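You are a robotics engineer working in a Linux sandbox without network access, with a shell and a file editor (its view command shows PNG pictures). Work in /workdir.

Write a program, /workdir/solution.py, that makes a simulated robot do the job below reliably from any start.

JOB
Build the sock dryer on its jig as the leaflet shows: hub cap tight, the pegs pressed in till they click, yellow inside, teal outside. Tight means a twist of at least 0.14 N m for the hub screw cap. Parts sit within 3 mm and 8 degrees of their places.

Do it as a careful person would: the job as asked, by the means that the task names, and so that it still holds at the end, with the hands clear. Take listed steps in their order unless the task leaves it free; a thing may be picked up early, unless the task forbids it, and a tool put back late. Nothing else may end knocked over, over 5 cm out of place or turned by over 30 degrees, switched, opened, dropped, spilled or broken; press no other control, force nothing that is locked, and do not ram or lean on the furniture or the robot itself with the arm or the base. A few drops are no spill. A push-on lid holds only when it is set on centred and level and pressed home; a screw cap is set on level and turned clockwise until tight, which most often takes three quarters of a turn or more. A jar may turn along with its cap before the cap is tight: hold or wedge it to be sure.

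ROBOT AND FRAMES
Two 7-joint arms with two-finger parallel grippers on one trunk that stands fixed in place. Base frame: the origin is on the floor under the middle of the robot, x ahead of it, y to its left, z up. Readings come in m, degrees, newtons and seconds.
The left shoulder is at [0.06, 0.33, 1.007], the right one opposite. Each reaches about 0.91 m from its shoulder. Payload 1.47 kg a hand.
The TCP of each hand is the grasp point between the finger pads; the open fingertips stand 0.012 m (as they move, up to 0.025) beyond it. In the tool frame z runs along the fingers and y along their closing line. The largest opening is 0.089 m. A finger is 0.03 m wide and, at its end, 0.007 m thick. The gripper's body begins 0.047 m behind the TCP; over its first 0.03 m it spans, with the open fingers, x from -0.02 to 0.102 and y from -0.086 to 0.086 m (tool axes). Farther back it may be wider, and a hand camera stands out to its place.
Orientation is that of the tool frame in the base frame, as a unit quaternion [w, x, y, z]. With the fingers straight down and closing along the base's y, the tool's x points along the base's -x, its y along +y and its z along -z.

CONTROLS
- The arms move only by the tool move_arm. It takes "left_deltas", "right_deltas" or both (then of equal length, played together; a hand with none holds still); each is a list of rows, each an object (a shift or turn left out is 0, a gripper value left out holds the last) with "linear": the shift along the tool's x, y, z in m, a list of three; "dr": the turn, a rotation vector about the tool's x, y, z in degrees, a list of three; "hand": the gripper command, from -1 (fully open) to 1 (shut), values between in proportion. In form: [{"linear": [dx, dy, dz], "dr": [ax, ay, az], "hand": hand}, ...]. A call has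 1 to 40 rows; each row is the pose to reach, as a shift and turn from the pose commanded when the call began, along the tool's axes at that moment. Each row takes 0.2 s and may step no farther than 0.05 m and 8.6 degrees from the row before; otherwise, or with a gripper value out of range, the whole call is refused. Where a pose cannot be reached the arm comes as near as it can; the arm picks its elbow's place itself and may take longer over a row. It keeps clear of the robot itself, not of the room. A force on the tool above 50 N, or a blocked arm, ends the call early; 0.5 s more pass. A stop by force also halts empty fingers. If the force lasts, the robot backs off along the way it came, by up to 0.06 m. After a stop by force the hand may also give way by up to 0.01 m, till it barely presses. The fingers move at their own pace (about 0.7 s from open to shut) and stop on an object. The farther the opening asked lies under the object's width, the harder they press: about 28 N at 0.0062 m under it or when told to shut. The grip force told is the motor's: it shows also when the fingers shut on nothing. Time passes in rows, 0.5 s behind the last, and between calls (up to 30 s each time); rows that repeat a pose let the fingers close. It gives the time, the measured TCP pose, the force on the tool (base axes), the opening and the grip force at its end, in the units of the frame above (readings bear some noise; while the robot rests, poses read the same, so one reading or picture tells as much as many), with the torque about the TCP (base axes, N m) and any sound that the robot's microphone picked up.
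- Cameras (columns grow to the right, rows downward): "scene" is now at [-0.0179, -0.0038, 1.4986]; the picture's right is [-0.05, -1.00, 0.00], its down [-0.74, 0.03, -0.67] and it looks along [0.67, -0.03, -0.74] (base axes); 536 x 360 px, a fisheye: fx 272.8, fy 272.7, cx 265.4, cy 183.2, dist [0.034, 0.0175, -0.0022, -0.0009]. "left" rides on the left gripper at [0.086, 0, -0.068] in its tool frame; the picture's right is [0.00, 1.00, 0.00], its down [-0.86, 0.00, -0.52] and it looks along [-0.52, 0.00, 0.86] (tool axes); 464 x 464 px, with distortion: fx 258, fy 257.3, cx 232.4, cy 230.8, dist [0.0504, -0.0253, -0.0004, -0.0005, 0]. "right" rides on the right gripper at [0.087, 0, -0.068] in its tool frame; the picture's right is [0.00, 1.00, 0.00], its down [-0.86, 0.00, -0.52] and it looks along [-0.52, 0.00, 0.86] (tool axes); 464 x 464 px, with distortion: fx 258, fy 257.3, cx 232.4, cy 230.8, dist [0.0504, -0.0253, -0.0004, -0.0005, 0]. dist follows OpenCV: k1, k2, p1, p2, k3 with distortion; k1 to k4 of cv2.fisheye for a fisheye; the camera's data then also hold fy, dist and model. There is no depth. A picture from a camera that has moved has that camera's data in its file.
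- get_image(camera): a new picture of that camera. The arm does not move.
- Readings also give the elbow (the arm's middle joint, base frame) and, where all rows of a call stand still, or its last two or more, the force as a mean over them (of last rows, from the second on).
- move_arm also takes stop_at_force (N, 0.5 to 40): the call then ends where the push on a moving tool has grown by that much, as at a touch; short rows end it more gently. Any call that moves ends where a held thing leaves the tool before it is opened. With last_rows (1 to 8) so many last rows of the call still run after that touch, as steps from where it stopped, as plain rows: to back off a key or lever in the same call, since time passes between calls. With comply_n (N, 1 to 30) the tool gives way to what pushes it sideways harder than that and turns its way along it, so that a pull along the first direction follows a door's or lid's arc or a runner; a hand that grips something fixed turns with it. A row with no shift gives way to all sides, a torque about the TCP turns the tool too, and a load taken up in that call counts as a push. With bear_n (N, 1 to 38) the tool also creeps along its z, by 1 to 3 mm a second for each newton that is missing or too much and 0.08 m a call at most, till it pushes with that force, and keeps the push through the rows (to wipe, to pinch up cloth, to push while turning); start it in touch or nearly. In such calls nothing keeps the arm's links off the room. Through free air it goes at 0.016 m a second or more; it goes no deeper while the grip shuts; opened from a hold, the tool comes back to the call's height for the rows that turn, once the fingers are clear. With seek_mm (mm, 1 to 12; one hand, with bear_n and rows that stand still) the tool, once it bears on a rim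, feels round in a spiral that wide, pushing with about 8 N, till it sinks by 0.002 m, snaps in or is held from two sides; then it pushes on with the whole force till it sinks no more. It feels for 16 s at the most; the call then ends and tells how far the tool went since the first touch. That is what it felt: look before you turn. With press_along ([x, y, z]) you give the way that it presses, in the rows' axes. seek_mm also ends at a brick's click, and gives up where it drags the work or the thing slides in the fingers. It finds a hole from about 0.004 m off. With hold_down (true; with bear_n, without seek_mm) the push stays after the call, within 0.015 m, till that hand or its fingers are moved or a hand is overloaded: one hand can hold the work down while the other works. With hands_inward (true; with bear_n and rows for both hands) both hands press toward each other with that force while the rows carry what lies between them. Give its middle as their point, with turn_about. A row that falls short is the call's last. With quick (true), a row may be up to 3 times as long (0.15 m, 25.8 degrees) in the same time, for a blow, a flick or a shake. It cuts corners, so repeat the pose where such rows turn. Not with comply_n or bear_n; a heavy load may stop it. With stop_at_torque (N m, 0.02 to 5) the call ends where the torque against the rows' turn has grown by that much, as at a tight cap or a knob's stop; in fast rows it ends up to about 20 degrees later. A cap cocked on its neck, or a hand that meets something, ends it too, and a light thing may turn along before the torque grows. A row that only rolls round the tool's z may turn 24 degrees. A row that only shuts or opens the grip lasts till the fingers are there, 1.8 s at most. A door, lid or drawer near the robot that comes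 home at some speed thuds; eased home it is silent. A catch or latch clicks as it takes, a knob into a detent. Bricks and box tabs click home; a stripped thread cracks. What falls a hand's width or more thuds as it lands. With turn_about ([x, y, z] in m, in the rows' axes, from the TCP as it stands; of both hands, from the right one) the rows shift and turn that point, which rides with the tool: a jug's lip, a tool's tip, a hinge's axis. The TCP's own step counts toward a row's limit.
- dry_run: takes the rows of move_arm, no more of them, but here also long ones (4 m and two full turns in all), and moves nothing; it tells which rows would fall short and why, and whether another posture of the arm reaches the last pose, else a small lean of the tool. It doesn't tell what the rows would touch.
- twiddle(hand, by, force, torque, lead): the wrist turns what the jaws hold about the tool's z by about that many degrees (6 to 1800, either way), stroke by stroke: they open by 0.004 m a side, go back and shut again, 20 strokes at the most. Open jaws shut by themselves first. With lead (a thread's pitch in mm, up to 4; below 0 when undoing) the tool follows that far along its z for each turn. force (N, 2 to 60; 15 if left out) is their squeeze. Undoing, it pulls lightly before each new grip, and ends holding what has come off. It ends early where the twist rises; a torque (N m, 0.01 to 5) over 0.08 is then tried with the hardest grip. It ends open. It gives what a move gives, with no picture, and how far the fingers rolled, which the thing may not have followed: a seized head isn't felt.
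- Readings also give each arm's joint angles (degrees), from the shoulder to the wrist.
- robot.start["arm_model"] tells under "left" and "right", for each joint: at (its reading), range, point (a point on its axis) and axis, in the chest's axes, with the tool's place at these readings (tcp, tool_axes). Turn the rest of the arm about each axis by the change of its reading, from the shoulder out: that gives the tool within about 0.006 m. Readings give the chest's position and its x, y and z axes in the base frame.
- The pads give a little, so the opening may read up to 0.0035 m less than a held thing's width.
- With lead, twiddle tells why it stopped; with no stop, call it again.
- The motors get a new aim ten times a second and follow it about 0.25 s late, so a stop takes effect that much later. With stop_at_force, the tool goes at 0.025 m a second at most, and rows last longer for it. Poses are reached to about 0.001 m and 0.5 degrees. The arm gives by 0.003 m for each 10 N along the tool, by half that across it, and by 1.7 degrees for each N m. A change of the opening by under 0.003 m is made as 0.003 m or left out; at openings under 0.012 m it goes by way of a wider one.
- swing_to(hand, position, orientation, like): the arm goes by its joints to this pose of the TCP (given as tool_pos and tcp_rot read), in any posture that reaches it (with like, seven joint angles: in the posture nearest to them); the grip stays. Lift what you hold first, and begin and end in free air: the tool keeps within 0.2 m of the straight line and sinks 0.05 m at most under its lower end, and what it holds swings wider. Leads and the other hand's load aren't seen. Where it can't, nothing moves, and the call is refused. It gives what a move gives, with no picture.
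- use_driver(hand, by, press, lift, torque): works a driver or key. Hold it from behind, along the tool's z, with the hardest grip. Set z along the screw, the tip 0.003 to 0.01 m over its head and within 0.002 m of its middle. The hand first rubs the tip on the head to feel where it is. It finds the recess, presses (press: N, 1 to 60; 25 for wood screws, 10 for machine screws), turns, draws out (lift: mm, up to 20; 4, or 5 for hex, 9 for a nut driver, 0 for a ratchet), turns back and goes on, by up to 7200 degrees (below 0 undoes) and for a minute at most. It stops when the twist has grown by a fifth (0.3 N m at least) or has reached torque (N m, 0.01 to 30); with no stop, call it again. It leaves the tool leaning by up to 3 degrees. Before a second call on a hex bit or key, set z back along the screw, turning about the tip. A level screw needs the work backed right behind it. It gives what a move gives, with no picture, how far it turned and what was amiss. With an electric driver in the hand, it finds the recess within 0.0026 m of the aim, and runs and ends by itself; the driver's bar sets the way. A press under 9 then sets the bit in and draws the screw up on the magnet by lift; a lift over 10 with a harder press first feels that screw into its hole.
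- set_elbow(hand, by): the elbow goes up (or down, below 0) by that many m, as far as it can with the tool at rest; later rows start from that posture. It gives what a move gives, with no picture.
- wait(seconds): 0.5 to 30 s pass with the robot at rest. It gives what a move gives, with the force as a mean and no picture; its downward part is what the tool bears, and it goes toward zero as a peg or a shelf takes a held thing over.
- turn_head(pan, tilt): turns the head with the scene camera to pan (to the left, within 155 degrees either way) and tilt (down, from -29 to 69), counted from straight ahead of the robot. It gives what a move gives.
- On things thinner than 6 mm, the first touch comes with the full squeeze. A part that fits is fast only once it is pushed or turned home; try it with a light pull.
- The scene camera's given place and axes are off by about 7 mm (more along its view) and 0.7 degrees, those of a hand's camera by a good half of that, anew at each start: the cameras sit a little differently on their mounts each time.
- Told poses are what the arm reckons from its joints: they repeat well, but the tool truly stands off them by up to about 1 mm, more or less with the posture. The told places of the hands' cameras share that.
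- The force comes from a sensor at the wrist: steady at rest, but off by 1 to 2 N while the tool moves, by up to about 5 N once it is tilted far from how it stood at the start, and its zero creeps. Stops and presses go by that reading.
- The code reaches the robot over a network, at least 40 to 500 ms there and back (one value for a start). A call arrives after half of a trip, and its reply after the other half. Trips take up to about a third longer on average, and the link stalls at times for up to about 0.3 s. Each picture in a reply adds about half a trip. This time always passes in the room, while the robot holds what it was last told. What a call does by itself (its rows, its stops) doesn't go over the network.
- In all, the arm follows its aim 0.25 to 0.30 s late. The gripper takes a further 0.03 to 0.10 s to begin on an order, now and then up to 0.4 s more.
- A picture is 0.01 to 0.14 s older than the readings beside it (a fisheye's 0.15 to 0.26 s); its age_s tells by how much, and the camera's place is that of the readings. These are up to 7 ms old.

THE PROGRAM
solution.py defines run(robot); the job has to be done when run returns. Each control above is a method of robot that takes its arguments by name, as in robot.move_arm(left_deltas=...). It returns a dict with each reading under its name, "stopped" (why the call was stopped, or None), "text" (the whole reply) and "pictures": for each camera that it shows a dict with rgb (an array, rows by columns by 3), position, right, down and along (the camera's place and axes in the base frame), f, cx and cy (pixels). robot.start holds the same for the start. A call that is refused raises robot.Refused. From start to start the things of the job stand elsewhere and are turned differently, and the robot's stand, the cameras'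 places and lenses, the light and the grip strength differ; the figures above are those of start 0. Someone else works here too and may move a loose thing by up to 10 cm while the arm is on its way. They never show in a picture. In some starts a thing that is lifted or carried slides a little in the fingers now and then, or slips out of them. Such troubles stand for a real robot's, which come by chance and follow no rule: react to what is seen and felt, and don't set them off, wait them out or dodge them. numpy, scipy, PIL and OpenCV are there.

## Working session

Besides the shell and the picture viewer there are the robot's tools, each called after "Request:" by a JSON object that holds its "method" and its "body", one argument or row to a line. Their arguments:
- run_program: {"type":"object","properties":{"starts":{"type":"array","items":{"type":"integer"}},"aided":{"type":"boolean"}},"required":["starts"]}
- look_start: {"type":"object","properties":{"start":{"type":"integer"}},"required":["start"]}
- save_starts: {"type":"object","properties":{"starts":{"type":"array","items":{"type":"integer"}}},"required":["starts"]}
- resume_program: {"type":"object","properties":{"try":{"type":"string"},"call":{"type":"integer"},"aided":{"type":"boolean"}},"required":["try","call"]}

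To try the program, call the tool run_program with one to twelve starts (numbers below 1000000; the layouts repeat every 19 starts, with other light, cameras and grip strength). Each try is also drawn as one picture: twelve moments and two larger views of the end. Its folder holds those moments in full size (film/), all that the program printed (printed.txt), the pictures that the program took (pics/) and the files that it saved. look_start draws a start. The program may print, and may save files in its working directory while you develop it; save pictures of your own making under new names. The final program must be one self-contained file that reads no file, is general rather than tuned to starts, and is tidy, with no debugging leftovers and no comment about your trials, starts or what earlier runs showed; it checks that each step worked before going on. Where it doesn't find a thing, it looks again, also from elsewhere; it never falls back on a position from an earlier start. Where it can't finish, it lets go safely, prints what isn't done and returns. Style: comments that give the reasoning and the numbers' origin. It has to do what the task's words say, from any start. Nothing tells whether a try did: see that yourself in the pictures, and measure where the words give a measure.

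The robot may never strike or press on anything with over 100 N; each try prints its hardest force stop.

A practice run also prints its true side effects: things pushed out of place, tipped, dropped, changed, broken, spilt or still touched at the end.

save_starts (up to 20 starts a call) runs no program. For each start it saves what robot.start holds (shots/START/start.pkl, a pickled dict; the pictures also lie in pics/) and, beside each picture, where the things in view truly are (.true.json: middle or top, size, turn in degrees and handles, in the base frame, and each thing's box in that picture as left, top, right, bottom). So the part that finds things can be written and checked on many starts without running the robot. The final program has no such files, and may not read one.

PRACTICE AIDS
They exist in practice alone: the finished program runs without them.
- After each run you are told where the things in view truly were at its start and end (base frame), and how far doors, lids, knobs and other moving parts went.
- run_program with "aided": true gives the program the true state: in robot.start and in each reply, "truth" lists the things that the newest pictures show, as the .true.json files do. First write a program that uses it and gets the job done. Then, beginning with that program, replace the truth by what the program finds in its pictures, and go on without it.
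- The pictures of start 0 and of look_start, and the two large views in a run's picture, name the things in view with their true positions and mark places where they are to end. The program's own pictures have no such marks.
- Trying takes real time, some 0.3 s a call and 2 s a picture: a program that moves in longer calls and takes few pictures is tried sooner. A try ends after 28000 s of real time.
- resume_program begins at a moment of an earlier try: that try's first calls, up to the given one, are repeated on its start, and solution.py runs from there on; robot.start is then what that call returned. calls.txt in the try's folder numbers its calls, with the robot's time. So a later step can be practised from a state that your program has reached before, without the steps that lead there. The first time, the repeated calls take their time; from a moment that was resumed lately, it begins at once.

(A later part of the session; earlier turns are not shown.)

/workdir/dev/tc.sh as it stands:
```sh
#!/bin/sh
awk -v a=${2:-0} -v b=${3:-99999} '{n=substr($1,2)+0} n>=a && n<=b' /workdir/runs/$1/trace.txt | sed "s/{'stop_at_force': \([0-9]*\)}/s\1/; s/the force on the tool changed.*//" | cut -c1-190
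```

Request:
{"method": "run_program", "body": {
  "starts": [76,77,78,79,80,81,82,83,84,85],
  "aided": false
}}

```text
start 76: the program ran to its end; ended at 1120 s after 722 calls; force stops 0; side effects: none; picture: runs/046_start76/film.png
truly, at the start (base frame, m): sock dryer arm middle [0.555, 0.327, 0.739], turned 79.0 degrees; sock dryer arm middle [0.613, 0.26, 0.739], turned 85.0 degrees; sock dryer arm middle [0.663, 0.357, 0.739], turned 92.0 degrees; sock dryer arm middle [0.729, 0.306, 0.739], turned 90.0 degrees; sock dryer arm middle [0.775, 0.288, 0.739], turned 86.0 degrees; sock dryer arm middle [0.831, 0.286, 0.739], turned 77.0 degrees; yellow sock peg middle [0.604, -0.228, 0.767], turned 0.0 degrees; teal sock peg middle [0.712, -0.228, 0.767], turned 0.0 degrees; yellow sock peg middle [0.604, -0.27, 0.767], turned 0.0 degrees; teal sock peg middle [0.712, -0.27, 0.767], turned 0.0 degrees; yellow sock peg middle [0.604, -0.312, 0.767], turned 0.0 degrees; teal sock peg middle [0.712, -0.312, 0.767], turned 0.0 degrees; yellow sock peg middle [0.658, -0.228, 0.767], turned 0.0 degrees; teal sock peg middle [0.766, -0.228, 0.767], turned 0.0 degrees; yellow sock peg middle [0.658, -0.27, 0.767], turned 0.0 degrees; teal sock peg middle [0.766, -0.27, 0.767], turned 0.0 degrees
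truly, at the end (base frame, m): sock dryer arm middle [0.71, -0.06, 0.817], turned -90.0 degrees; sock dryer arm middle [0.71, 0.119, 0.817], turned 90.0 degrees; sock dryer arm middle [0.788, 0.074, 0.817], turned 30.0 degrees; sock dryer arm middle [0.632, 0.075, 0.817], turned 150.0 degrees; sock dryer arm middle [0.633, -0.014, 0.817], turned -150.0 degrees; sock dryer arm middle [0.788, -0.015, 0.817], turned -30.0 degrees; yellow sock peg middle [0.79, 0.075, 0.846], turned 29.0 degrees; teal sock peg middle [0.845, 0.106, 0.846], turned 30.0 degrees; yellow sock peg middle [0.79, -0.016, 0.846], turned -30.0 degrees; teal sock peg middle [0.837, -0.043, 0.83], turned 150.0 degrees; yellow sock peg middle [0.71, 0.122, 0.846], turned 90.0 degrees; teal sock peg middle [0.709, 0.185, 0.846], turned 89.0 degrees; yellow sock peg middle [0.631, -0.015, 0.846], turned 31.0 degrees; teal sock peg middle [0.577, -0.047, 0.846], turned 30.0 degrees; yellow sock peg middle [0.631, 0.076, 0.846], turned -29.0 degrees; teal sock peg middle [0.576, 0.107, 0.846], turned -29.0 degrees
Not done: a teal peg stands in its socket but has not clicked.

start 77: the program ran to its end; ended at 1335 s after 879 calls; force stops 0; side effects: none; picture: runs/046_start77/film.png
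truly, at the start (base frame, m): sock dryer arm middle [0.528, 0.296, 0.739], turned 79.0 degrees; sock dryer arm middle [0.59, 0.328, 0.739], turned 84.0 degrees; sock dryer arm middle [0.641, 0.327, 0.739], turned 85.0 degrees; sock dryer arm middle [0.709, 0.342, 0.739], turned 70.0 degrees; sock dryer arm middle [0.783, 0.363, 0.739], turned 89.0 degrees; sock dryer arm middle [0.877, 0.336, 0.739], turned 109.0 degrees; yellow sock peg middle [0.604, -0.228, 0.767], turned 0.0 degrees; teal sock peg middle [0.712, -0.228, 0.767], turned 0.0 degrees; yellow sock peg middle [0.604, -0.27, 0.767], turned 0.0 degrees; teal sock peg middle [0.712, -0.27, 0.767], turned 0.0 degrees; yellow sock peg middle [0.604, -0.312, 0.767], turned 0.0 degrees; teal sock peg middle [0.712, -0.312, 0.767], turned 0.0 degrees; yellow sock peg middle [0.658, -0.228, 0.767], turned 0.0 degrees; teal sock peg middle [0.766, -0.228, 0.767], turned 0.0 degrees; yellow sock peg middle [0.658, -0.27, 0.767], turned 0.0 degrees; teal sock peg middle [0.766, -0.27, 0.767], turned 0.0 degrees
truly, at the end (base frame, m): sock dryer arm middle [0.71, -0.059, 0.817], turned -90.0 degrees; sock dryer arm middle [0.787, 0.076, 0.817], turned 30.0 degrees; sock dryer arm middle [0.787, -0.014, 0.817], turned -30.0 degrees; sock dryer arm middle [0.709, 0.121, 0.817], turned 91.0 degrees; sock dryer arm middle [0.632, -0.014, 0.817], turned -150.0 degrees; sock dryer arm middle [0.632, 0.076, 0.817], turned 150.0 degrees; yellow sock peg middle [0.789, 0.078, 0.846], turned 30.0 degrees; teal sock peg middle [0.844, 0.109, 0.846], turned 30.0 degrees; yellow sock peg middle [0.789, -0.015, 0.846], turned -31.0 degrees; teal sock peg middle [0.844, -0.047, 0.846], turned 149.0 degrees; yellow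 sock peg middle [0.709, 0.123, 0.846], turned 90.0 degrees; teal sock peg middle [0.708, 0.186, 0.846], turned 91.0 degrees; yellow sock peg middle [0.63, -0.015, 0.846], turned 31.0 degrees; teal sock peg middle [0.575, -0.047, 0.846], turned 30.0 degrees; yellow sock peg middle [0.63, 0.077, 0.846], turned -29.0 degrees; teal sock peg middle [0.575, 0.108, 0.846], turned -29.0 degrees
Looking again, as the right hand was stopped on its way.
The sock dryer is built.

start 78: the program ran to its end; ended at 1208 s after 750 calls; force stops 0; side effects: none; picture: runs/046_start78/film.png
truly, at the start (base frame, m): sock dryer arm middle [0.505, 0.311, 0.739], turned 87.0 degrees; sock dryer arm middle [0.603, 0.309, 0.739], turned 93.0 degrees; sock dryer arm middle [0.652, 0.323, 0.739], turned 101.0 degrees; sock dryer arm middle [0.721, 0.262, 0.739], turned 79.0 degrees; sock dryer arm middle [0.776, 0.325, 0.739], turned 85.0 degrees; sock dryer arm middle [0.871, 0.315, 0.739], turned 52.0 degrees; yellow sock peg middle [0.604, -0.228, 0.767], turned 0.0 degrees; teal sock peg middle [0.712, -0.228, 0.767], turned 0.0 degrees; yellow sock peg middle [0.604, -0.27, 0.767], turned 0.0 degrees; teal sock peg middle [0.712, -0.27, 0.767], turned 0.0 degrees; yellow sock peg middle [0.604, -0.312, 0.767], turned 0.0 degrees; teal sock peg middle [0.712, -0.312, 0.767], turned 0.0 degrees; yellow sock peg middle [0.658, -0.228, 0.767], turned 0.0 degrees; teal sock peg middle [0.766, -0.228, 0.767], turned 0.0 degrees; yellow sock peg middle [0.658, -0.27, 0.767], turned 0.0 degrees; teal sock peg middle [0.766, -0.27, 0.767], turned 0.0 degrees
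truly, at the end (base frame, m): sock dryer arm middle [0.71, -0.06, 0.817], turned -90.0 degrees; sock dryer arm middle [0.787, 0.074, 0.817], turned 30.0 degrees; sock dryer arm middle [0.787, -0.015, 0.817], turned -30.0 degrees; sock dryer arm middle [0.632, 0.075, 0.817], turned 150.0 degrees; sock dryer arm middle [0.711, 0.12, 0.817], turned 89.0 degrees; sock dryer arm middle [0.632, -0.015, 0.817], turned -149.0 degrees; yellow sock peg middle [0.789, 0.075, 0.846], turned 30.0 degrees; yellow sock peg middle [0.789, -0.016, 0.846], turned -31.0 degrees; teal sock peg middle [0.844, -0.047, 0.846], turned -31.0 degrees; yellow sock peg middle [0.711, 0.122, 0.846], turned 89.0 degrees; teal sock peg middle [0.712, 0.185, 0.846], turned 88.0 degrees; yellow sock peg middle [0.63, -0.016, 0.846], turned 31.0 degrees; teal sock peg middle [0.576, -0.048, 0.846], turned 30.0 degrees; yellow sock peg middle [0.63, 0.076, 0.846], turned -30.0 degrees; teal sock peg middle [0.575, 0.107, 0.846], turned -29.0 degrees; yellow sock peg middle [0.709, -0.062, 0.849], turned 97.0 degrees
The sock dryer is built.

start 79: the program ran to its end; ended at 1788 s after 1089 calls; force stops 0; side effects: none; picture: runs/046_start79/film.png
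truly, at the start (base frame, m): sock dryer arm middle [0.518, 0.362, 0.739], turned 90.0 degrees; sock dryer arm middle [0.604, 0.374, 0.739], turned 100.0 degrees; sock dryer arm middle [0.668, 0.343, 0.739], turned 89.0 degrees; sock dryer arm middle [0.718, 0.367, 0.739], turned 94.0 degrees; sock dryer arm middle [0.775, 0.346, 0.739], turned 101.0 degrees; sock dryer arm middle [0.842, 0.27, 0.739], turned 100.0 degrees; yellow sock peg middle [0.604, -0.228, 0.767], turned 0.0 degrees; teal sock peg middle [0.712, -0.228, 0.767], turned 0.0 degrees; yellow sock peg middle [0.604, -0.27, 0.767], turned 0.0 degrees; teal sock peg middle [0.712, -0.27, 0.767], turned 0.0 degrees; yellow sock peg middle [0.604, -0.312, 0.767], turned 0.0 degrees; teal sock peg middle [0.712, -0.312, 0.767], turned 0.0 degrees; yellow sock peg middle [0.658, -0.228, 0.767], turned 0.0 degrees; teal sock peg middle [0.766, -0.228, 0.767], turned 0.0 degrees; yellow sock peg middle [0.658, -0.27, 0.767], turned 0.0 degrees; teal sock peg middle [0.766, -0.27, 0.767], turned 0.0 degrees
truly, at the end (base frame, m): sock dryer arm middle [0.632, -0.015, 0.817], turned -150.0 degrees; sock dryer arm middle [0.632, 0.073, 0.817], turned 150.0 degrees; sock dryer arm middle [0.71, -0.06, 0.817], turned -90.0 degrees; sock dryer arm middle [0.787, 0.075, 0.817], turned 30.0 degrees; sock dryer arm middle [0.71, 0.119, 0.817], turned 90.0 degrees; sock dryer arm middle [0.787, -0.016, 0.817], turned -31.0 degrees; yellow sock peg middle [0.789, 0.076, 0.846], turned 31.0 degrees; teal sock peg middle [0.844, 0.107, 0.846], turned 30.0 degrees; yellow sock peg middle [0.789, -0.017, 0.846], turned -30.0 degrees; teal sock peg middle [0.844, -0.049, 0.846], turned -31.0 degrees; yellow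 sock peg middle [0.71, 0.121, 0.846], turned 89.0 degrees; teal sock peg middle [0.71, 0.184, 0.846], turned 89.0 degrees; yellow sock peg middle [0.63, -0.016, 0.846], turned 29.0 degrees; teal sock peg middle [0.575, -0.047, 0.846], turned 29.0 degrees; yellow sock peg middle [0.63, 0.075, 0.846], turned -29.0 degrees; teal sock peg middle [0.798, -0.234, 0.736], turned 172.0 degrees
Looking again, as the right hand was stopped on its way.
Looking again, as the right hand was stopped on its way.
Looking again, as no teal peg lies where it can be taken.
Looking again, as no teal peg lies where it can be taken.
Looking again, as no teal peg lies where it can be taken.
Looking again, as no teal peg lies where it can be taken.
Looking again, as no teal peg lies where it can be taken.
Giving up, as no teal peg lies where it can be taken.
Not done: 1 x teal peg still to be fitted.

start 80: the program ran to its end; ended at 1510 s after 933 calls; force stops 0; side effects: sd yellow2 on the floor; picture: runs/046_start80/film.png
truly, at the start (base frame, m): sock dryer arm middle [0.554, 0.243, 0.739], turned 88.0 degrees; sock dryer arm middle [0.615, 0.288, 0.739], turned 99.0 degrees; sock dryer arm middle [0.665, 0.33, 0.739], turned 90.0 degrees; sock dryer arm middle [0.718, 0.379, 0.739], turned 91.0 degrees; sock dryer arm middle [0.858, 0.351, 0.739], turned 92.0 degrees; sock dryer arm middle [0.777, 0.375, 0.739], turned 74.0 degrees; yellow sock peg middle [0.604, -0.228, 0.767], turned 0.0 degrees; teal sock peg middle [0.712, -0.228, 0.767], turned 0.0 degrees; yellow sock peg middle [0.604, -0.27, 0.767], turned 0.0 degrees; teal sock peg middle [0.712, -0.27, 0.767], turned 0.0 degrees; yellow sock peg middle [0.604, -0.312, 0.767], turned 0.0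 degrees; teal sock peg middle [0.712, -0.312, 0.767], turned 0.0 degrees; yellow sock peg middle [0.658, -0.228, 0.767], turned 0.0 degrees; teal sock peg middle [0.766, -0.228, 0.767], turned 0.0 degrees; yellow sock peg middle [0.658, -0.27, 0.767], turned 0.0 degrees; teal sock peg middle [0.766, -0.27, 0.767], turned 0.0 degrees
truly, at the end (base frame, m): sock dryer arm middle [0.71, -0.059, 0.817], turned -89.0 degrees; sock dryer arm middle [0.71, 0.12, 0.817], turned 90.0 degrees; sock dryer arm middle [0.788, 0.075, 0.817], turned 29.0 degrees; sock dryer arm middle [0.787, -0.014, 0.817], turned -30.0 degrees; sock dryer arm middle [0.631, 0.075, 0.817], turned 152.0 degrees; sock dryer arm middle [0.633, -0.015, 0.817], turned -148.0 degrees; yellow sock peg middle [0.71, 0.123, 0.846], turned 90.0 degrees; yellow sock peg middle [0.789, -0.015, 0.846], turned -31.0 degrees; teal sock peg middle [0.712, -0.27, 0.767], turned 0.0 degrees; yellow sock peg middle [0.189, -0.484, 0.007], turned -167.0 degrees; teal sock peg middle [0.712, -0.312, 0.767], turned 0.0 degrees; yellow sock peg middle [0.629, 0.076, 0.846], turned -30.0 degrees; teal sock peg middle [0.766, -0.27, 0.767], turned 0.0 degrees; yellow sock peg middle [0.79, 0.076, 0.846], turned 29.0 degrees; teal sock peg middle [0.766, -0.312, 0.767], turned 0.0 degrees; hub screw cap middle [0.71, 0.031, 0.836], turned -117.0 degrees
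Looking again, as the right hand was stopped on its way.
Looking again, as no yellow peg is in sight.
Looking again, as no yellow peg is in sight.
Looking again, as no yellow peg is in sight.
Looking again, as no yellow peg is in sight.
Looking again, as no yellow peg is in sight.
Giving up, as no yellow peg is in sight.
Not done: 1 x yellow peg still to be fitted; 6 x teal peg still to be fitted.

start 81: the program ran to its end; ended at 1253 s after 738 calls; force stops 0; side effects: none; picture: runs/046_start81/film.png
truly, at the start (base frame, m): sock dryer arm middle [0.555, 0.293, 0.739], turned 78.0 degrees; sock dryer arm middle [0.615, 0.304, 0.739], turned 92.0 degrees; sock dryer arm middle [0.669, 0.33, 0.739], turned 93.0 degrees; sock dryer arm middle [0.726, 0.351, 0.739], turned 96.0 degrees; sock dryer arm middle [0.78, 0.338, 0.739], turned 94.0 degrees; sock dryer arm middle [0.873, 0.25, 0.739], turned 116.0 degrees; yellow sock peg middle [0.604, -0.228, 0.767], turned 0.0 degrees; teal sock peg middle [0.712, -0.228, 0.767], turned 0.0 degrees; yellow sock peg middle [0.604, -0.27, 0.767], turned 0.0 degrees; teal sock peg middle [0.712, -0.27, 0.767], turned 0.0 degrees; yellow sock peg middle [0.604, -0.312, 0.767], turned 0.0 degrees; teal sock peg middle [0.712, -0.312, 0.767], turned 0.0 degrees; yellow sock peg middle [0.658, -0.228, 0.767], turned 0.0 degrees; teal sock peg middle [0.766, -0.228, 0.767], turned 0.0 degrees; yellow sock peg middle [0.658, -0.27, 0.767], turned 0.0 degrees; teal sock peg middle [0.766, -0.27, 0.767], turned 0.0 degrees
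truly, at the end (base frame, m): sock dryer arm middle [0.71, -0.06, 0.817], turned -91.0 degrees; sock dryer arm middle [0.788, 0.074, 0.817], turned 30.0 degrees; sock dryer arm middle [0.788, -0.016, 0.817], turned -30.0 degrees; sock dryer arm middle [0.709, 0.119, 0.817], turned 91.0 degrees; sock dryer arm middle [0.632, -0.016, 0.817], turned -150.0 degrees; sock dryer arm middle [0.632, 0.074, 0.817], turned 150.0 degrees; yellow sock peg middle [0.79, 0.075, 0.846], turned 30.0 degrees; teal sock peg middle [0.844, 0.107, 0.846], turned 30.0 degrees; yellow sock peg middle [0.789, -0.017, 0.846], turned -31.0 degrees; teal sock peg middle [0.844, -0.049, 0.846], turned -31.0 degrees; yellow sock peg middle [0.709, 0.122, 0.846], turned 90.0 degrees; teal sock peg middle [0.709, 0.185, 0.846], turned 90.0 degrees; yellow sock peg middle [0.63, -0.017, 0.846], turned 30.0 degrees; teal sock peg middle [0.575, -0.048, 0.846], turned 30.0 degrees; yellow sock peg middle [0.63, 0.076, 0.846], turned -29.0 degrees; teal sock peg middle [0.576, 0.107, 0.846], turned -29.0 degrees
The sock dryer is built.

start 82: the program ran to its end; ended at 60 s after 41 calls; force stops 0; side effects: none; picture: runs/046_start82/film.png
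truly, at the start (base frame, m): sock dryer arm middle [0.174, 0.586, 0.739], turned 114.0 degrees; sock dryer arm middle [0.232, 0.65, 0.739], turned 136.0 degrees; sock dryer arm middle [0.286, 0.663, 0.739], turned 130.0 degrees; sock dryer arm middle [0.267, 0.752, 0.739], turned 135.0 degrees; sock dryer arm middle [0.364, 0.722, 0.739], turned 140.0 degrees; sock dryer arm middle [0.475, 0.791, 0.739], turned 139.0 degrees; yellow sock peg middle [0.588, 0.266, 0.767], turned 45.0 degrees; teal sock peg middle [0.665, 0.343, 0.767], turned 45.0 degrees; yellow sock peg middle [0.618, 0.236, 0.767], turned 45.0 degrees; teal sock peg middle [0.694, 0.313, 0.767], turned 45.0 degrees; yellow sock peg middle [0.648, 0.207, 0.767], turned 45.0 degrees; teal sock peg middle [0.724, 0.283, 0.767], turned 45.0 degrees; yellow sock peg middle [0.626, 0.304, 0.767], turned 45.0 degrees; teal sock peg middle [0.703, 0.381, 0.767], turned 45.0 degrees; yellow sock peg middle [0.656, 0.275, 0.767], turned 45.0 degrees; teal sock peg middle [0.732, 0.351, 0.767], turned 45.0 degrees
truly, at the end (base frame, m): sock dryer arm middle [0.174, 0.586, 0.739], turned 114.0 degrees; sock dryer arm middle [0.232, 0.65, 0.739], turned 136.0 degrees; sock dryer arm middle [0.286, 0.663, 0.739], turned 130.0 degrees; sock dryer arm middle [0.267, 0.752, 0.739], turned 135.0 degrees; sock dryer arm middle [0.364, 0.722, 0.739], turned 140.0 degrees; sock dryer arm middle [0.475, 0.791, 0.739], turned 139.0 degrees; yellow sock peg middle [0.588, 0.266, 0.767], turned 45.0 degrees; teal sock peg middle [0.665, 0.343, 0.767], turned 45.0 degrees; yellow sock peg middle [0.618, 0.236, 0.767], turned 45.0 degrees; teal sock peg middle [0.694, 0.313, 0.767], turned 45.0 degrees; yellow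 sock peg middle [0.648, 0.207, 0.767], turned 45.0 degrees; teal sock peg middle [0.724, 0.283, 0.767], turned 45.0 degrees; yellow sock peg middle [0.626, 0.304, 0.767], turned 45.0 degrees; teal sock peg middle [0.703, 0.381, 0.767], turned 45.0 degrees; yellow sock peg middle [0.656, 0.275, 0.767], turned 45.0 degrees; teal sock peg middle [0.732, 0.351, 0.767], turned 45.0 degrees
Giving up, as swing_to was refused: it found no way there; nothing moved.
Not done: 6 x arm still to be fitted; 1 x cap still to be fitted; 6 x yellow peg still to be fitted; 6 x teal peg still to be fitted; the cap is not tight.

start 83: the program ran to its end; ended at 1676 s after 903 calls; force stops 0; side effects: none; picture: runs/046_start83/film.png
truly, at the start (base frame, m): sock dryer arm middle [0.545, 0.257, 0.739], turned 98.0 degrees; sock dryer arm middle [0.591, 0.243, 0.739], turned 88.0 degrees; sock dryer arm middle [0.649, 0.382, 0.739], turned 93.0 degrees; sock dryer arm middle [0.705, 0.275, 0.739], turned 100.0 degrees; sock dryer arm middle [0.778, 0.293, 0.739], turned 89.0 degrees; sock dryer arm middle [0.87, 0.244, 0.739], turned 110.0 degrees; yellow sock peg middle [0.604, -0.228, 0.767], turned 0.0 degrees; teal sock peg middle [0.712, -0.228, 0.767], turned 0.0 degrees; yellow sock peg middle [0.604, -0.27, 0.767], turned 0.0 degrees; teal sock peg middle [0.712, -0.27, 0.767], turned 0.0 degrees; yellow sock peg middle [0.604, -0.312, 0.767], turned 0.0 degrees; teal sock peg middle [0.712, -0.312, 0.767], turned 0.0 degrees; yellow sock peg middle [0.658, -0.228, 0.767], turned 0.0 degrees; teal sock peg middle [0.766, -0.228, 0.767], turned 0.0 degrees; yellow sock peg middle [0.658, -0.27, 0.767], turned 0.0 degrees; teal sock peg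 middle [0.766, -0.27, 0.767], turned 0.0 degrees
truly, at the end (base frame, m): sock dryer arm middle [0.71, -0.059, 0.817], turned -90.0 degrees; sock dryer arm middle [0.71, 0.12, 0.817], turned 91.0 degrees; sock dryer arm middle [0.788, 0.075, 0.817], turned 30.0 degrees; sock dryer arm middle [0.631, -0.014, 0.817], turned -150.0 degrees; sock dryer arm middle [0.788, -0.015, 0.817], turned -30.0 degrees; sock dryer arm middle [0.632, 0.075, 0.817], turned 151.0 degrees; yellow sock peg middle [0.79, 0.076, 0.846], turned 30.0 degrees; teal sock peg middle [0.845, 0.108, 0.846], turned 30.0 degrees; yellow sock peg middle [0.79, -0.016, 0.846], turned -30.0 degrees; teal sock peg middle [0.844, -0.047, 0.846], turned -30.0 degrees; yellow sock peg middle [0.71, 0.123, 0.846], turned 91.0 degrees; teal sock peg middle [0.709, 0.186, 0.846], turned 91.0 degrees; yellow sock peg middle [0.629, -0.015, 0.846], turned 31.0 degrees; teal sock peg middle [0.575, -0.047, 0.846], turned 30.0 degrees; yellow sock peg middle [0.63, 0.076, 0.846], turned -30.0 degrees; teal sock peg middle [0.575, 0.106, 0.846], turned -28.0 degrees
Looking again, as the right hand was stopped on its way.
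The sock dryer is built.

start 84: the program ran to its end; ended at 1383 s after 792 calls; force stops 0; side effects: none; picture: runs/046_start84/film.png
truly, at the start (base frame, m): sock dryer arm middle [0.54, 0.24, 0.739], turned 93.0 degrees; sock dryer arm middle [0.59, 0.378, 0.739], turned 82.0 degrees; sock dryer arm middle [0.649, 0.372, 0.739], turned 87.0 degrees; sock dryer arm middle [0.716, 0.336, 0.739], turned 100.0 degrees; sock dryer arm middle [0.776, 0.304, 0.739], turned 83.0 degrees; sock dryer arm middle [0.911, 0.258, 0.739], turned 82.0 degrees; yellow sock peg middle [0.604, -0.228, 0.767], turned 0.0 degrees; teal sock peg middle [0.712, -0.228, 0.767], turned 0.0 degrees; yellow sock peg middle [0.604, -0.27, 0.767], turned 0.0 degrees; teal sock peg middle [0.712, -0.27, 0.767], turned 0.0 degrees; yellow sock peg middle [0.604, -0.312, 0.767], turned 0.0 degrees; teal sock peg middle [0.712, -0.312, 0.767], turned 0.0 degrees; yellow sock peg middle [0.658, -0.228, 0.767], turned 0.0 degrees; teal sock peg middle [0.766, -0.228, 0.767], turned 0.0 degrees; yellow sock peg middle [0.658, -0.27, 0.767], turned 0.0 degrees; teal sock peg middle [0.766, -0.27, 0.767], turned 0.0 degrees
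truly, at the end (base frame, m): sock dryer arm middle [0.71, -0.059, 0.817], turned -91.0 degrees; sock dryer arm middle [0.633, 0.075, 0.817], turned 151.0 degrees; sock dryer arm middle [0.789, 0.075, 0.817], turned 29.0 degrees; sock dryer arm middle [0.788, -0.015, 0.817], turned -31.0 degrees; sock dryer arm middle [0.71, 0.121, 0.817], turned 91.0 degrees; sock dryer arm middle [0.633, -0.014, 0.817], turned -149.0 degrees; yellow sock peg middle [0.791, 0.076, 0.846], turned 29.0 degrees; teal sock peg middle [0.846, 0.107, 0.846], turned 29.0 degrees; yellow sock peg middle [0.79, -0.017, 0.846], turned -32.0 degrees; teal sock peg middle [0.844, -0.049, 0.846], turned -32.0 degrees; yellow sock peg middle [0.631, -0.015, 0.846], turned 31.0 degrees; teal sock peg middle [0.576, -0.047, 0.846], turned 30.0 degrees; yellow sock peg middle [0.631, 0.076, 0.846], turned -28.0 degrees; teal sock peg middle [0.576, 0.107, 0.846], turned -29.0 degrees; yellow sock peg middle [0.71, -0.061, 0.849], turned 90.0 degrees; teal sock peg middle [0.709, -0.124, 0.846], turned 89.0 degrees
Looking again, as the yellow peg is not where it was.
The sock dryer is built.

start 85: the program ran to its end; ended at 1320 s after 753 calls; force stops 0; side effects: none; picture: runs/046_start85/film.png
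truly, at the start (base frame, m): sock dryer arm middle [0.568, 0.225, 0.739], turned 94.0 degrees; sock dryer arm middle [0.61, 0.316, 0.739], turned 92.0 degrees; sock dryer arm middle [0.674, 0.246, 0.739], turned 87.0 degrees; sock dryer arm middle [0.728, 0.359, 0.739], turned 91.0 degrees; sock dryer arm middle [0.771, 0.354, 0.739], turned 88.0 degrees; sock dryer arm middle [0.847, 0.323, 0.739], turned 116.0 degrees; yellow sock peg middle [0.604, -0.228, 0.767], turned 0.0 degrees; teal sock peg middle [0.712, -0.228, 0.767], turned 0.0 degrees; yellow sock peg middle [0.604, -0.27, 0.767], turned 0.0 degrees; teal sock peg middle [0.712, -0.27, 0.767], turned 0.0 degrees; yellow sock peg middle [0.604, -0.312, 0.767], turned 0.0 degrees; teal sock peg middle [0.712, -0.312, 0.767], turned 0.0 degrees; yellow sock peg middle [0.658, -0.228, 0.767], turned 0.0 degrees; teal sock peg middle [0.766, -0.228, 0.767], turned 0.0 degrees; yellow sock peg middle [0.658, -0.27, 0.767], turned 0.0 degrees; teal sock peg middle [0.766, -0.27, 0.767], turned 0.0 degrees
truly, at the end (base frame, m): sock dryer arm middle [0.712, 0.121, 0.817], turned 89.0 degrees; sock dryer arm middle [0.71, -0.059, 0.817], turned -91.0 degrees; sock dryer arm middle [0.633, 0.075, 0.817], turned 151.0 degrees; sock dryer arm middle [0.789, 0.075, 0.817], turned 29.0 degrees; sock dryer arm middle [0.788, -0.015, 0.817], turned -32.0 degrees; sock dryer arm middle [0.633, -0.014, 0.817], turned -149.0 degrees; yellow sock peg middle [0.791, 0.076, 0.846], turned 30.0 degrees; teal sock peg middle [0.846, 0.107, 0.846], turned 29.0 degrees; yellow sock peg middle [0.79, -0.017, 0.846], turned -32.0 degrees; teal sock peg middle [0.843, -0.05, 0.846], turned -32.0 degrees; yellow sock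 peg middle [0.712, 0.123, 0.846], turned 89.0 degrees; teal sock peg middle [0.713, 0.186, 0.846], turned 89.0 degrees; yellow sock peg middle [0.631, -0.015, 0.846], turned 31.0 degrees; teal sock peg middle [0.577, -0.047, 0.846], turned 30.0 degrees; yellow sock peg middle [0.631, 0.076, 0.846], turned -29.0 degrees; teal sock peg middle [0.576, 0.106, 0.846], turned -29.0 degrees
The sock dryer is built.
```

```bash
cd /workdir
for s in 77 79 80 83; do echo == $s; grep -n 'TROUBLE' runs/046_start$s/trace.txt | head -3 | cut -c1-150; done; echo; tail -22 runs/046_start82/trace.txt | cut -c1-200
```

```text
== 77
751:#621 fit_one TROUBLE the right hand was stopped on its way
== 79
599:#503 fit_one TROUBLE the right hand was stopped on its way
899:#744 fit_one TROUBLE the right hand was stopped on its way
991:#831 fit_one TROUBLE no teal peg lies where it can be taken
== 80
389:#343 fit_one TROUBLE the right hand was stopped on its way
682:#595 fit_one TROUBLE no yellow peg is in sight
744:#667 fit_one TROUBLE no yellow peg is in sight
== 83
828:#682 fit_one TROUBLE the right hand was stopped on its way

#18   picture right
#19      swing r 0  [454.5 466.3 865.7] F [-0.8  0.2 -0.3] Tz -0.06 w 0.0888 
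#21   picture right
#22      move_ r 1  [454.5 466.  864. ] F [-0.9  0.2 -0.3] Tz -0.07 w 0.0888 
#24   picture right
#24 calibrate -> ('right', True, array([-1.1, -0.3, -4.7]), array([-2.,  2.,  3.]), '[481.2 524.3 827.9]/15.1')
#25      swing r 0  [472.4 216.7 950.9] F [-0.1  0.4 -0.1] Tz 0.0 w 0.0888 
#27   picture right
#28      swing r 0  [638.1 283.3 942. ] F [ 0.   0.4 -0.4] Tz 0.01 w 0.0888 
#30   picture right
#31 REFUSED [195.6 478.4 950.7] [80.5 59.7  0.  40.2 -0.  50.   0. ] from [47.  58.3 -0.8 50.   1.4 31.9 -0.9]
#32      swing r 0  [432.4 415.4 946.2] F [-0.4  0.  -0.1] Tz -0.01 w 0.0888 
#33 REFUSED [195.6 478.4 950.7] [80.5 59.7  0.  40.2 -0.  50.   0. ] from [62.4 59.   2.3 45.2 -2.5 40.8  0.9]
#34      swing r 0  [319.5 454.9 947.4] F [-0.2 -0.1 -0.3] Tz 0.02 w 0.0888 
#35 REFUSED [195.6 478.4 950.7] [80.5 59.7  0.  40.2 -0.  50.   0. ] from [70.1 59.1  3.9 43.3 -4.3 45.   1.3]
#36      swing r 0  [259.  469.5 950.4] F [-0.1 -0.1 -0.6] Tz 0.02 w 0.0888 
#37 REFUSED [195.6 478.4 950.7] [80.5 59.7  0.  40.2 -0.  50.   0. ] from [74.2 59.9  4.7 40.9 -5.1 48.   1.7]
#37 survey TROUBLE swing_to was refused: it found no way there; nothing moved
#38      swing r 0  [ 606.2  168.4 1023.9] F [ 0.  -0.7 -0.4] Tz 0.05 w 0.0888 
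#39      swing r 0  [ 672.5 -237.1 1071.8] F [ 0.5  0.4 -0.4] Tz 0.0 w 0.0888 
#40      swing r 0  [ 490.1 -536.9 1084.5] F [ 0.2  0.1 -0.4] Tz 0.0 w 0.0888 
#41      swing r 0  [ 226.6 -615.3 1056.7] F [ 0.  -0.1 -0.1] Tz 0.0 w 0.0888 
```

```bash
cd /workdir && head -22 runs/046_start82/trace.txt | cut -c1-160; echo; dev/tc.sh 046_start77 612 622; echo; dev/tc.sh 046_start83 674 683
```

```text
#1   picture left
#2   picture right
#3      swing l 0  [ 224.9  616.4 1057.1] F [0.  0.2 0.2] Tz 0.0 w 0.0888 
#4      swing r 0  [ 468.5 -372.9 1073.7] F [-0.2 -0.2 -0.1] Tz 0.0 w 0.0888 
#5      swing r 0  [ 224.8 -615.5 1057.1] F [ 0.2 -0.3 -0.3] Tz 0.0 w 0.0888 
#6      turn_ r 0  [ 225.4 -614.8 1057.4] F [ 0.2  0.1 -0.2] Tz 0.0 w 0.0888 
#8   picture scene
#9      swing l 0  [416.6 505.5 881.2] F [0.1 0.3 0.3] Tz -0.04 w 0.0888 
#11   picture left
#11 calibrate -> ('left', False, array([0., 0., 0.]), array([0., 0., 0.]), '[449.6 521.8 812.6]/0.0')
#12      swing l 0  [ 225.2  616.  1056.7] F [0.2 0.  0.1] Tz 0.0 w 0.0888 
#13      swing r 0  [ 488.6 -559.5 1085.5] F [ 0.2 -0.1 -0.1] Tz -0.01 w 0.0888 
#14      swing r 0  [ 695.1 -296.9 1082.3] F [ 0.3 -0.2 -0.6] Tz 0.01 w 0.0888 
#15      swing r 0  [ 689.9  100.1 1049.3] F [-0.7  0.5 -0.1] Tz -0.01 w 0.0888 
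#16      swing r 0  [413.9 445.1 994.4] F [-0.5  0.6 -0.5] Tz -0.03 w 0.0888 
#18   picture right
#19      swing r 0  [454.5 466.3 865.7] F [-0.8  0.2 -0.3] Tz -0.06 w 0.0888 
#21   picture right
#22      move_ r 1  [454.5 466.  864. ] F [-0.9  0.2 -0.3] Tz -0.07 w 0.0888 
#24   picture right
#24 calibrate -> ('right', True, array([-1.1, -0.3, -4.7]), array([-2.,  2.,  3.]), '[481.2 524.3 827.9]/15.1')
#25      swing r 0  [472.4 216.7 950.9] F [-0.1  0.4 -0.1] Tz 0.0 w 0.0888 

#612      move_ r 7  [ 699.5 -271.9  850.1] F [0.2 1.4 1.5] Tz -0.07 w 0.024 
#614   picture right
#614   fit [ 0.  -0.3  0.1  0.   0.  -1.5] 1.00 1.00
#614 measure -> (True, '[ 712.6 -272.   799.7]/0.4')
#615      move_ r 1  [ 700.4 -272.2  835.9] F [0.4 1.3 1.5] Tz -0.07 w 0.024 
#616      move_ r 7 s6 [ 700.  -271.9  805.2] F [0.3 1.8 1.5] Tz -0.11 w 0.024 
#617      move_ r 2  [ 700.  -271.9  805.3] F [0.3 1.6 1.8] Tz -0.09 w 0.012 
#618      move_ r 6 s6 [ 699.9 -272.4  833.3] F [0.6 1.4 1.4] Tz -0.07 w 0.012 
#620   picture right
#620 hold [0. 0. 0.] [0. 0. 0.]
#621      move_ r 11  [ 699.9 -272.6  953.3] F [0.1 1.4 1.6] Tz -0.08 w 0.0 ['stopped in row 6 (right hand): the held thing left the tool; the commanded pose is now the measured one']
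#621 fit_one TROUBLE the right hand was stopped on its way
#622      move_ r 2  [ 699.9 -272.4  953.4] F [0.1 1.6 1.5] Tz -0.1 w 0.012 

#675   picture right
#675   fit [0.2 0.2 0.6 0.  0.  0.3] 1.00 1.00
#675 measure -> (True, '[ 767.1 -313.   800.7]/0.1')
#676      move_ r 1  [ 766.9 -313.   836.5] F [ 0.3 -1.6 -0.8] Tz 0.03 w 0.024 
#677      move_ r 9 s6 [ 766.7 -312.7  795.4] F [ 0.1 -1.6 -0.9] Tz 0.03 w 0.024 
#678      move_ r 2  [ 766.7 -312.8  795.8] F [ 0.2 -1.6 -0.7] Tz 0.02 w 0.012 
#679      move_ r 6 s6 [ 766.7 -312.7  824. ] F [ 0.1 -1.9 -0.9] Tz 0.02 w 0.012 
#681   picture right
#681 hold [0. 0. 0.] [0. 0. 0.]
#682      move_ r 4  [ 766.9 -312.8  913.9] F [ 0.  -1.9 -0.7] Tz 0.02 w 0.0 ['stopped in row 4 (right hand): the held thing left the tool; the commanded pose is now the measured one']
#682 fit_one TROUBLE the right hand was stopped on its way
#683      move_ r 2  [ 766.9 -312.9  913.8] F [ 0.2 -1.8 -0.7] Tz 0.02 w 0.012 
```

```bash
cd /workdir && dev/tc.sh 046_start79 495 504; echo; dev/tc.sh 046_start79 737 745; echo;  dev/tc.sh 046_start80 334 346
```

```text
#496   picture right
#496   fit [ 0.3  0.8  0.5  0.   0.  -0.5] 0.92 1.00
#496 measure -> (True, '[ 659.  -270.1  800.5]/-0.5')
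#497      move_ r 1  [ 658.5 -270.1  836.9] F [-0.2  0.   0.2] Tz 0.0 w 0.0241 
#498      move_ r 9 s6 [ 658.7 -270.1  796.5] F [0.  0.1 0. ] Tz -0.01 w 0.0241 
#499      move_ r 2  [ 658.8 -270.1  796.8] F [0.  0.1 0.4] Tz 0.0 w 0.0119 
#500      move_ r 6 s6 [ 659.1 -270.1  824.8] F [-0.3  0.1 -0.1] Tz -0.01 w 0.0119 
#502   picture right
#502 hold [0. 0. 0.] [0. 0. 0.]
#503      move_ r 4  [ 658.4 -270.4  913.9] F [-0.3  0.1  0.2] Tz -0.01 w 0.0 ['heard: thud', 'stopped in row 4 (right hand): the held thing left the tool; the commanded pose is now the meas
#503 fit_one TROUBLE the right hand was stopped on its way
#504      move_ r 2  [ 658.7 -270.3  914.1] F [-0.4  0.1  0.1] Tz -0.01 w 0.0119 

#737   picture right
#737   fit [-0.  -0.3  0.1  0.   0.   0.7] 0.94 1.00
#737 measure -> (True, '[ 766.3 -270.3  800.2]/-0.0')
#738      move_ r 1  [ 766.7 -270.1  835.6] F [ 0.2 -0.1  0.3] Tz 0.0 w 0.0241 
#739      move_ r 9 s6 [ 766.3 -270.2  795.4] F [0.1 0.2 0.2] Tz 0.0 w 0.0241 
#740      move_ r 2  [ 766.  -270.1  796.4] F [0.2 0.1 0.3] Tz -0.01 w 0.0119 
#741      move_ r 6 s6 [ 766.4 -270.   823.5] F [0.2 0.  0.1] Tz -0.01 w 0.0119 
#743   picture right
#743 hold [0. 0. 0.] [0. 0. 0.]
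#744      move_ r 7  [ 756.7 -270.9  938. ] F [ 0.3  0.4 -0.3] Tz -0.01 w 0.0 ['stopped in row 6 (right hand): the held thing left the tool; the commanded pose is now the measured one']
#744 fit_one TROUBLE the right hand was stopped on its way
#745      move_ r 2  [ 756.7 -271.   938.1] F [0.1 0.4 0.2] Tz -0.01 w 0.0119 

#334      swing r 0  [ 596.5 -311.9  851.2] F [-0.1  0.6  0.5] Tz -0.05 w 0.0239 
#336   picture right
#336   fit [ 0.1  0.2 -0.7  0.   0.  -0.1] 1.00 1.00
#336 measure -> (True, '[ 604.8 -312.6  800.8]/-0.3')
#337      move_ r 1  [ 596.9 -312.   838.8] F [-0.5  1.3  0.8] Tz -0.13 w 0.0239 
#338      move_ r 7 s6 [ 596.8 -312.2  805.8] F [-0.5  0.7  0.7] Tz -0.07 w 0.0239 
#339      move_ r 2  [ 596.7 -312.7  805.8] F [-0.1  0.6  0.8] Tz -0.06 w 0.0121 
#340      move_ r 6 s6 [ 596.8 -313.   833.8] F [-0.6  0.8  0.7] Tz -0.09 w 0.0121 
#342   picture right
#342 hold [0. 0. 0.] [0. 0. 0.]
#343      move_ r 5  [ 596.4 -312.7  953.8] F [0.  0.4 0.6] Tz -0.06 w 0.0 ['stopped in row 5 (right hand): the held thing left the tool; the commanded pose is now the measured one']
#343 fit_one TROUBLE the right hand was stopped on its way
#344      move_ r 2  [ 596.6 -312.4  953.5] F [-0.3  0.8  0.8] Tz -0.08 w 0.0121 ['heard: thud, thud']
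#345      move_ r 2  [ 596.6 -312.4  953.4] F [-0.3  0.8  0.7] Tz -0.09 w 0.0887 
#346      swing r 0  [ 488.4 -188.6  949.6] F [-0.5  0.7  0.1] Tz -0.05 w 0.0887 
```

```bash
cd /workdir && for r in 028 037 046; do echo -n "$r: "; for d in runs/${r}_start*; do echo -n "${d##*start}:$(grep -c 'held thing left' $d/trace.txt) "; done; echo; done; grep -n 'press ->\|feel ->' runs/046_start76/trace.txt | tail -14 | cut -c1-120; sed -n 1,200p dev/trace.py | grep -n "wrap\|watch\|def " | head -40
```

```text
028: 57:0 58:0 59:0 60:0 61:0 62:0 63:1 64:0 
037: 65:0 66:0 67:0 68:0 69:0 70:1 71:0 72:0 73:0 74:0 75:0 
046: 76:0 77:1 78:0 79:2 80:1 81:0 82:0 83:1 84:0 85:0 
408:#358 press -> (True, 'dz -0.3', array([-0.1, -2.2, 23.3]))
451:#391 press -> (True, 'dz -0.2', array([-1.4,  1.2, 12.5]))
493:#423 press -> (True, 'dz 0.1', array([ 0. , -0.7, 12.5]))
535:#455 press -> (True, 'dz 0.2', array([ 1.8,  0.5, 17.4]))
579:#489 press -> (True, 'dz -0.5', array([-3.2, -1.9, 23.2]))
619:#519 press -> (True, 'dz 0.2', array([-1.3, -1.7, 11.6]))
664:#554 press -> (True, 'dz -0.0', array([-0.2, -0.3, 17.8]))
699:#579 press -> (False, 'dz -10.3', array([ 0.2, -0.9,  0.3]))
746:#616 press -> (True, 'dz 0.3', array([ 1.4, -1. , 18.8]))
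791:#651 press -> (True, 'dz 0.5', array([ 1.8,  0. , 18.8]))
832:#682 press -> (True, 'dz 0.0', array([ 1. , -0.7, 13.8]))
875:#715 press -> (True, 'dz 0.2', array([ 1.4,  1.2, 18.8]))
7:def _t(*a): print('#%d' % _N[0], *a, file=_T, flush=True)
8:def _P(p): return '%s/%.1f' % (p.p * 1000, p.yaw)
10:def call(self, control, **kw):
24:def picture(self, camera):
35:def _wrap(cls, name, before=None, after=None):
37:    def g(*a, **k):
45:def _lean(p): return round(float(np.degrees(np.arctan2(p.R[2, 0], -p.R[2, 2]))))
46:_wrap(Bench, 'calibrate', after=lambda r, s, h: (h.side, r is not None, h.mount.p * 1000, np.round(rotvec(h.mount.R) * 10), _P(s.hub)))
47:_wrap(Bench, 'survey', after=lambda r, s: ' '.join('%s%s' % (p.kind.name[0], _P(p.pose) if p.kind in (ARM, CAP) else '') for p in s.parts))
48:_wrap(Job, 'plan', after=lambda r, s, k: r and (k.name, r.hand.side, _P(r.part.pose), 'slot %.0f' % wrap(s.hub.yaw + 60 * r.slot), 'yaw %.0f' % (r.part.pose * r.held.inverse).yaw, 'lean', _lean(r.part.pose * r.held.inverse), r.turn))
49:_wrap(Job, 'measure', after=lambda r, s, h, p, pose: (r, _P(p.pose)))
50:_wrap(Job, 'hub_shift', after=lambda r, *a: r * 1000)
51:_wrap(Hand, 'touch', after=lambda r, h, p, *a: '%.1f' % (r * 1000))
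52:_wrap(Job, 'lower', after=lambda r, s, h, p, *a: '%.1f' % ((r.p - p.p)[2] * 1000))
53:def _Q(p): return '%s %s rest%d%s yaw %.0f' % (p.kind.name, p.middle * 1000, p.kind.rests.index(p.rest), ' askew %s' % p.pose.R[2] if p.askew else '', bearing(p.pose.R @ p.kind.axis) if not p.stands else p.pose.yaw)
54:_wrap(Job, 'set_down', before=lambda s, h, g: (_Q(Part(h.part.kind, g)), h.side, _lean(h.part.pose * h.held.inverse), _lean(g * h.held.inverse), h.opening))
55:_wrap(Job, 'relay', after=lambda r, s, p: r)
56:_wrap(Bench, 'examine', after=lambda r, s, k, pl: (pl * 1000, r and _Q(s.parts[-1])))
58:def spot_fallen(c, k, p):
60:_wrap(Job, 'fit_seated_arm', after=lambda r, s, v, slot: _P(s.seat(ARM, slot).inverse * r))
61:_wrap(Hand, 'press', after=lambda r, h, p: (r, 'dz %.1f' % ((h.pose.p - p.p)[2] * 1000), h.force))
62:_wrap(Hand, 'ease', before=lambda h, p: ((h.aim.p - h.pose.p) * 1000, rotvec(h.aim.R @ h.pose.R.T)), after=lambda r, h, p: ((h.pose.p - p.p) * 1000, rotvec(h.pose.R @ p.R.T), h.force))
63:_wrap(Job, 'slide', before=lambda s, h, p, st, w: (_P(p.pose), w * 1000, 'tilt %.0f yaw %.0f' % (np.degrees(np.arccos(-st.R[2, 2])), st.yaw)), after=lambda r, s, h, p, *a: _P(p.pose))
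64:def _freeze(x):
72:def _thaw(x, job, parts={}):
82:def _save(s, *a):
87:def _restore(s, state):
93:_wrap(Job, 'fit_one', before=_save); _wrap(Job, 'tighten', before=_save, after=lambda *a: '')
95:def check_hold(s, h, v):
99:def fit(views, colour, model, spread, reaches, start=0):
104:def init(s, robot): _JOB[:] = [s]; _init(s, robot)
```

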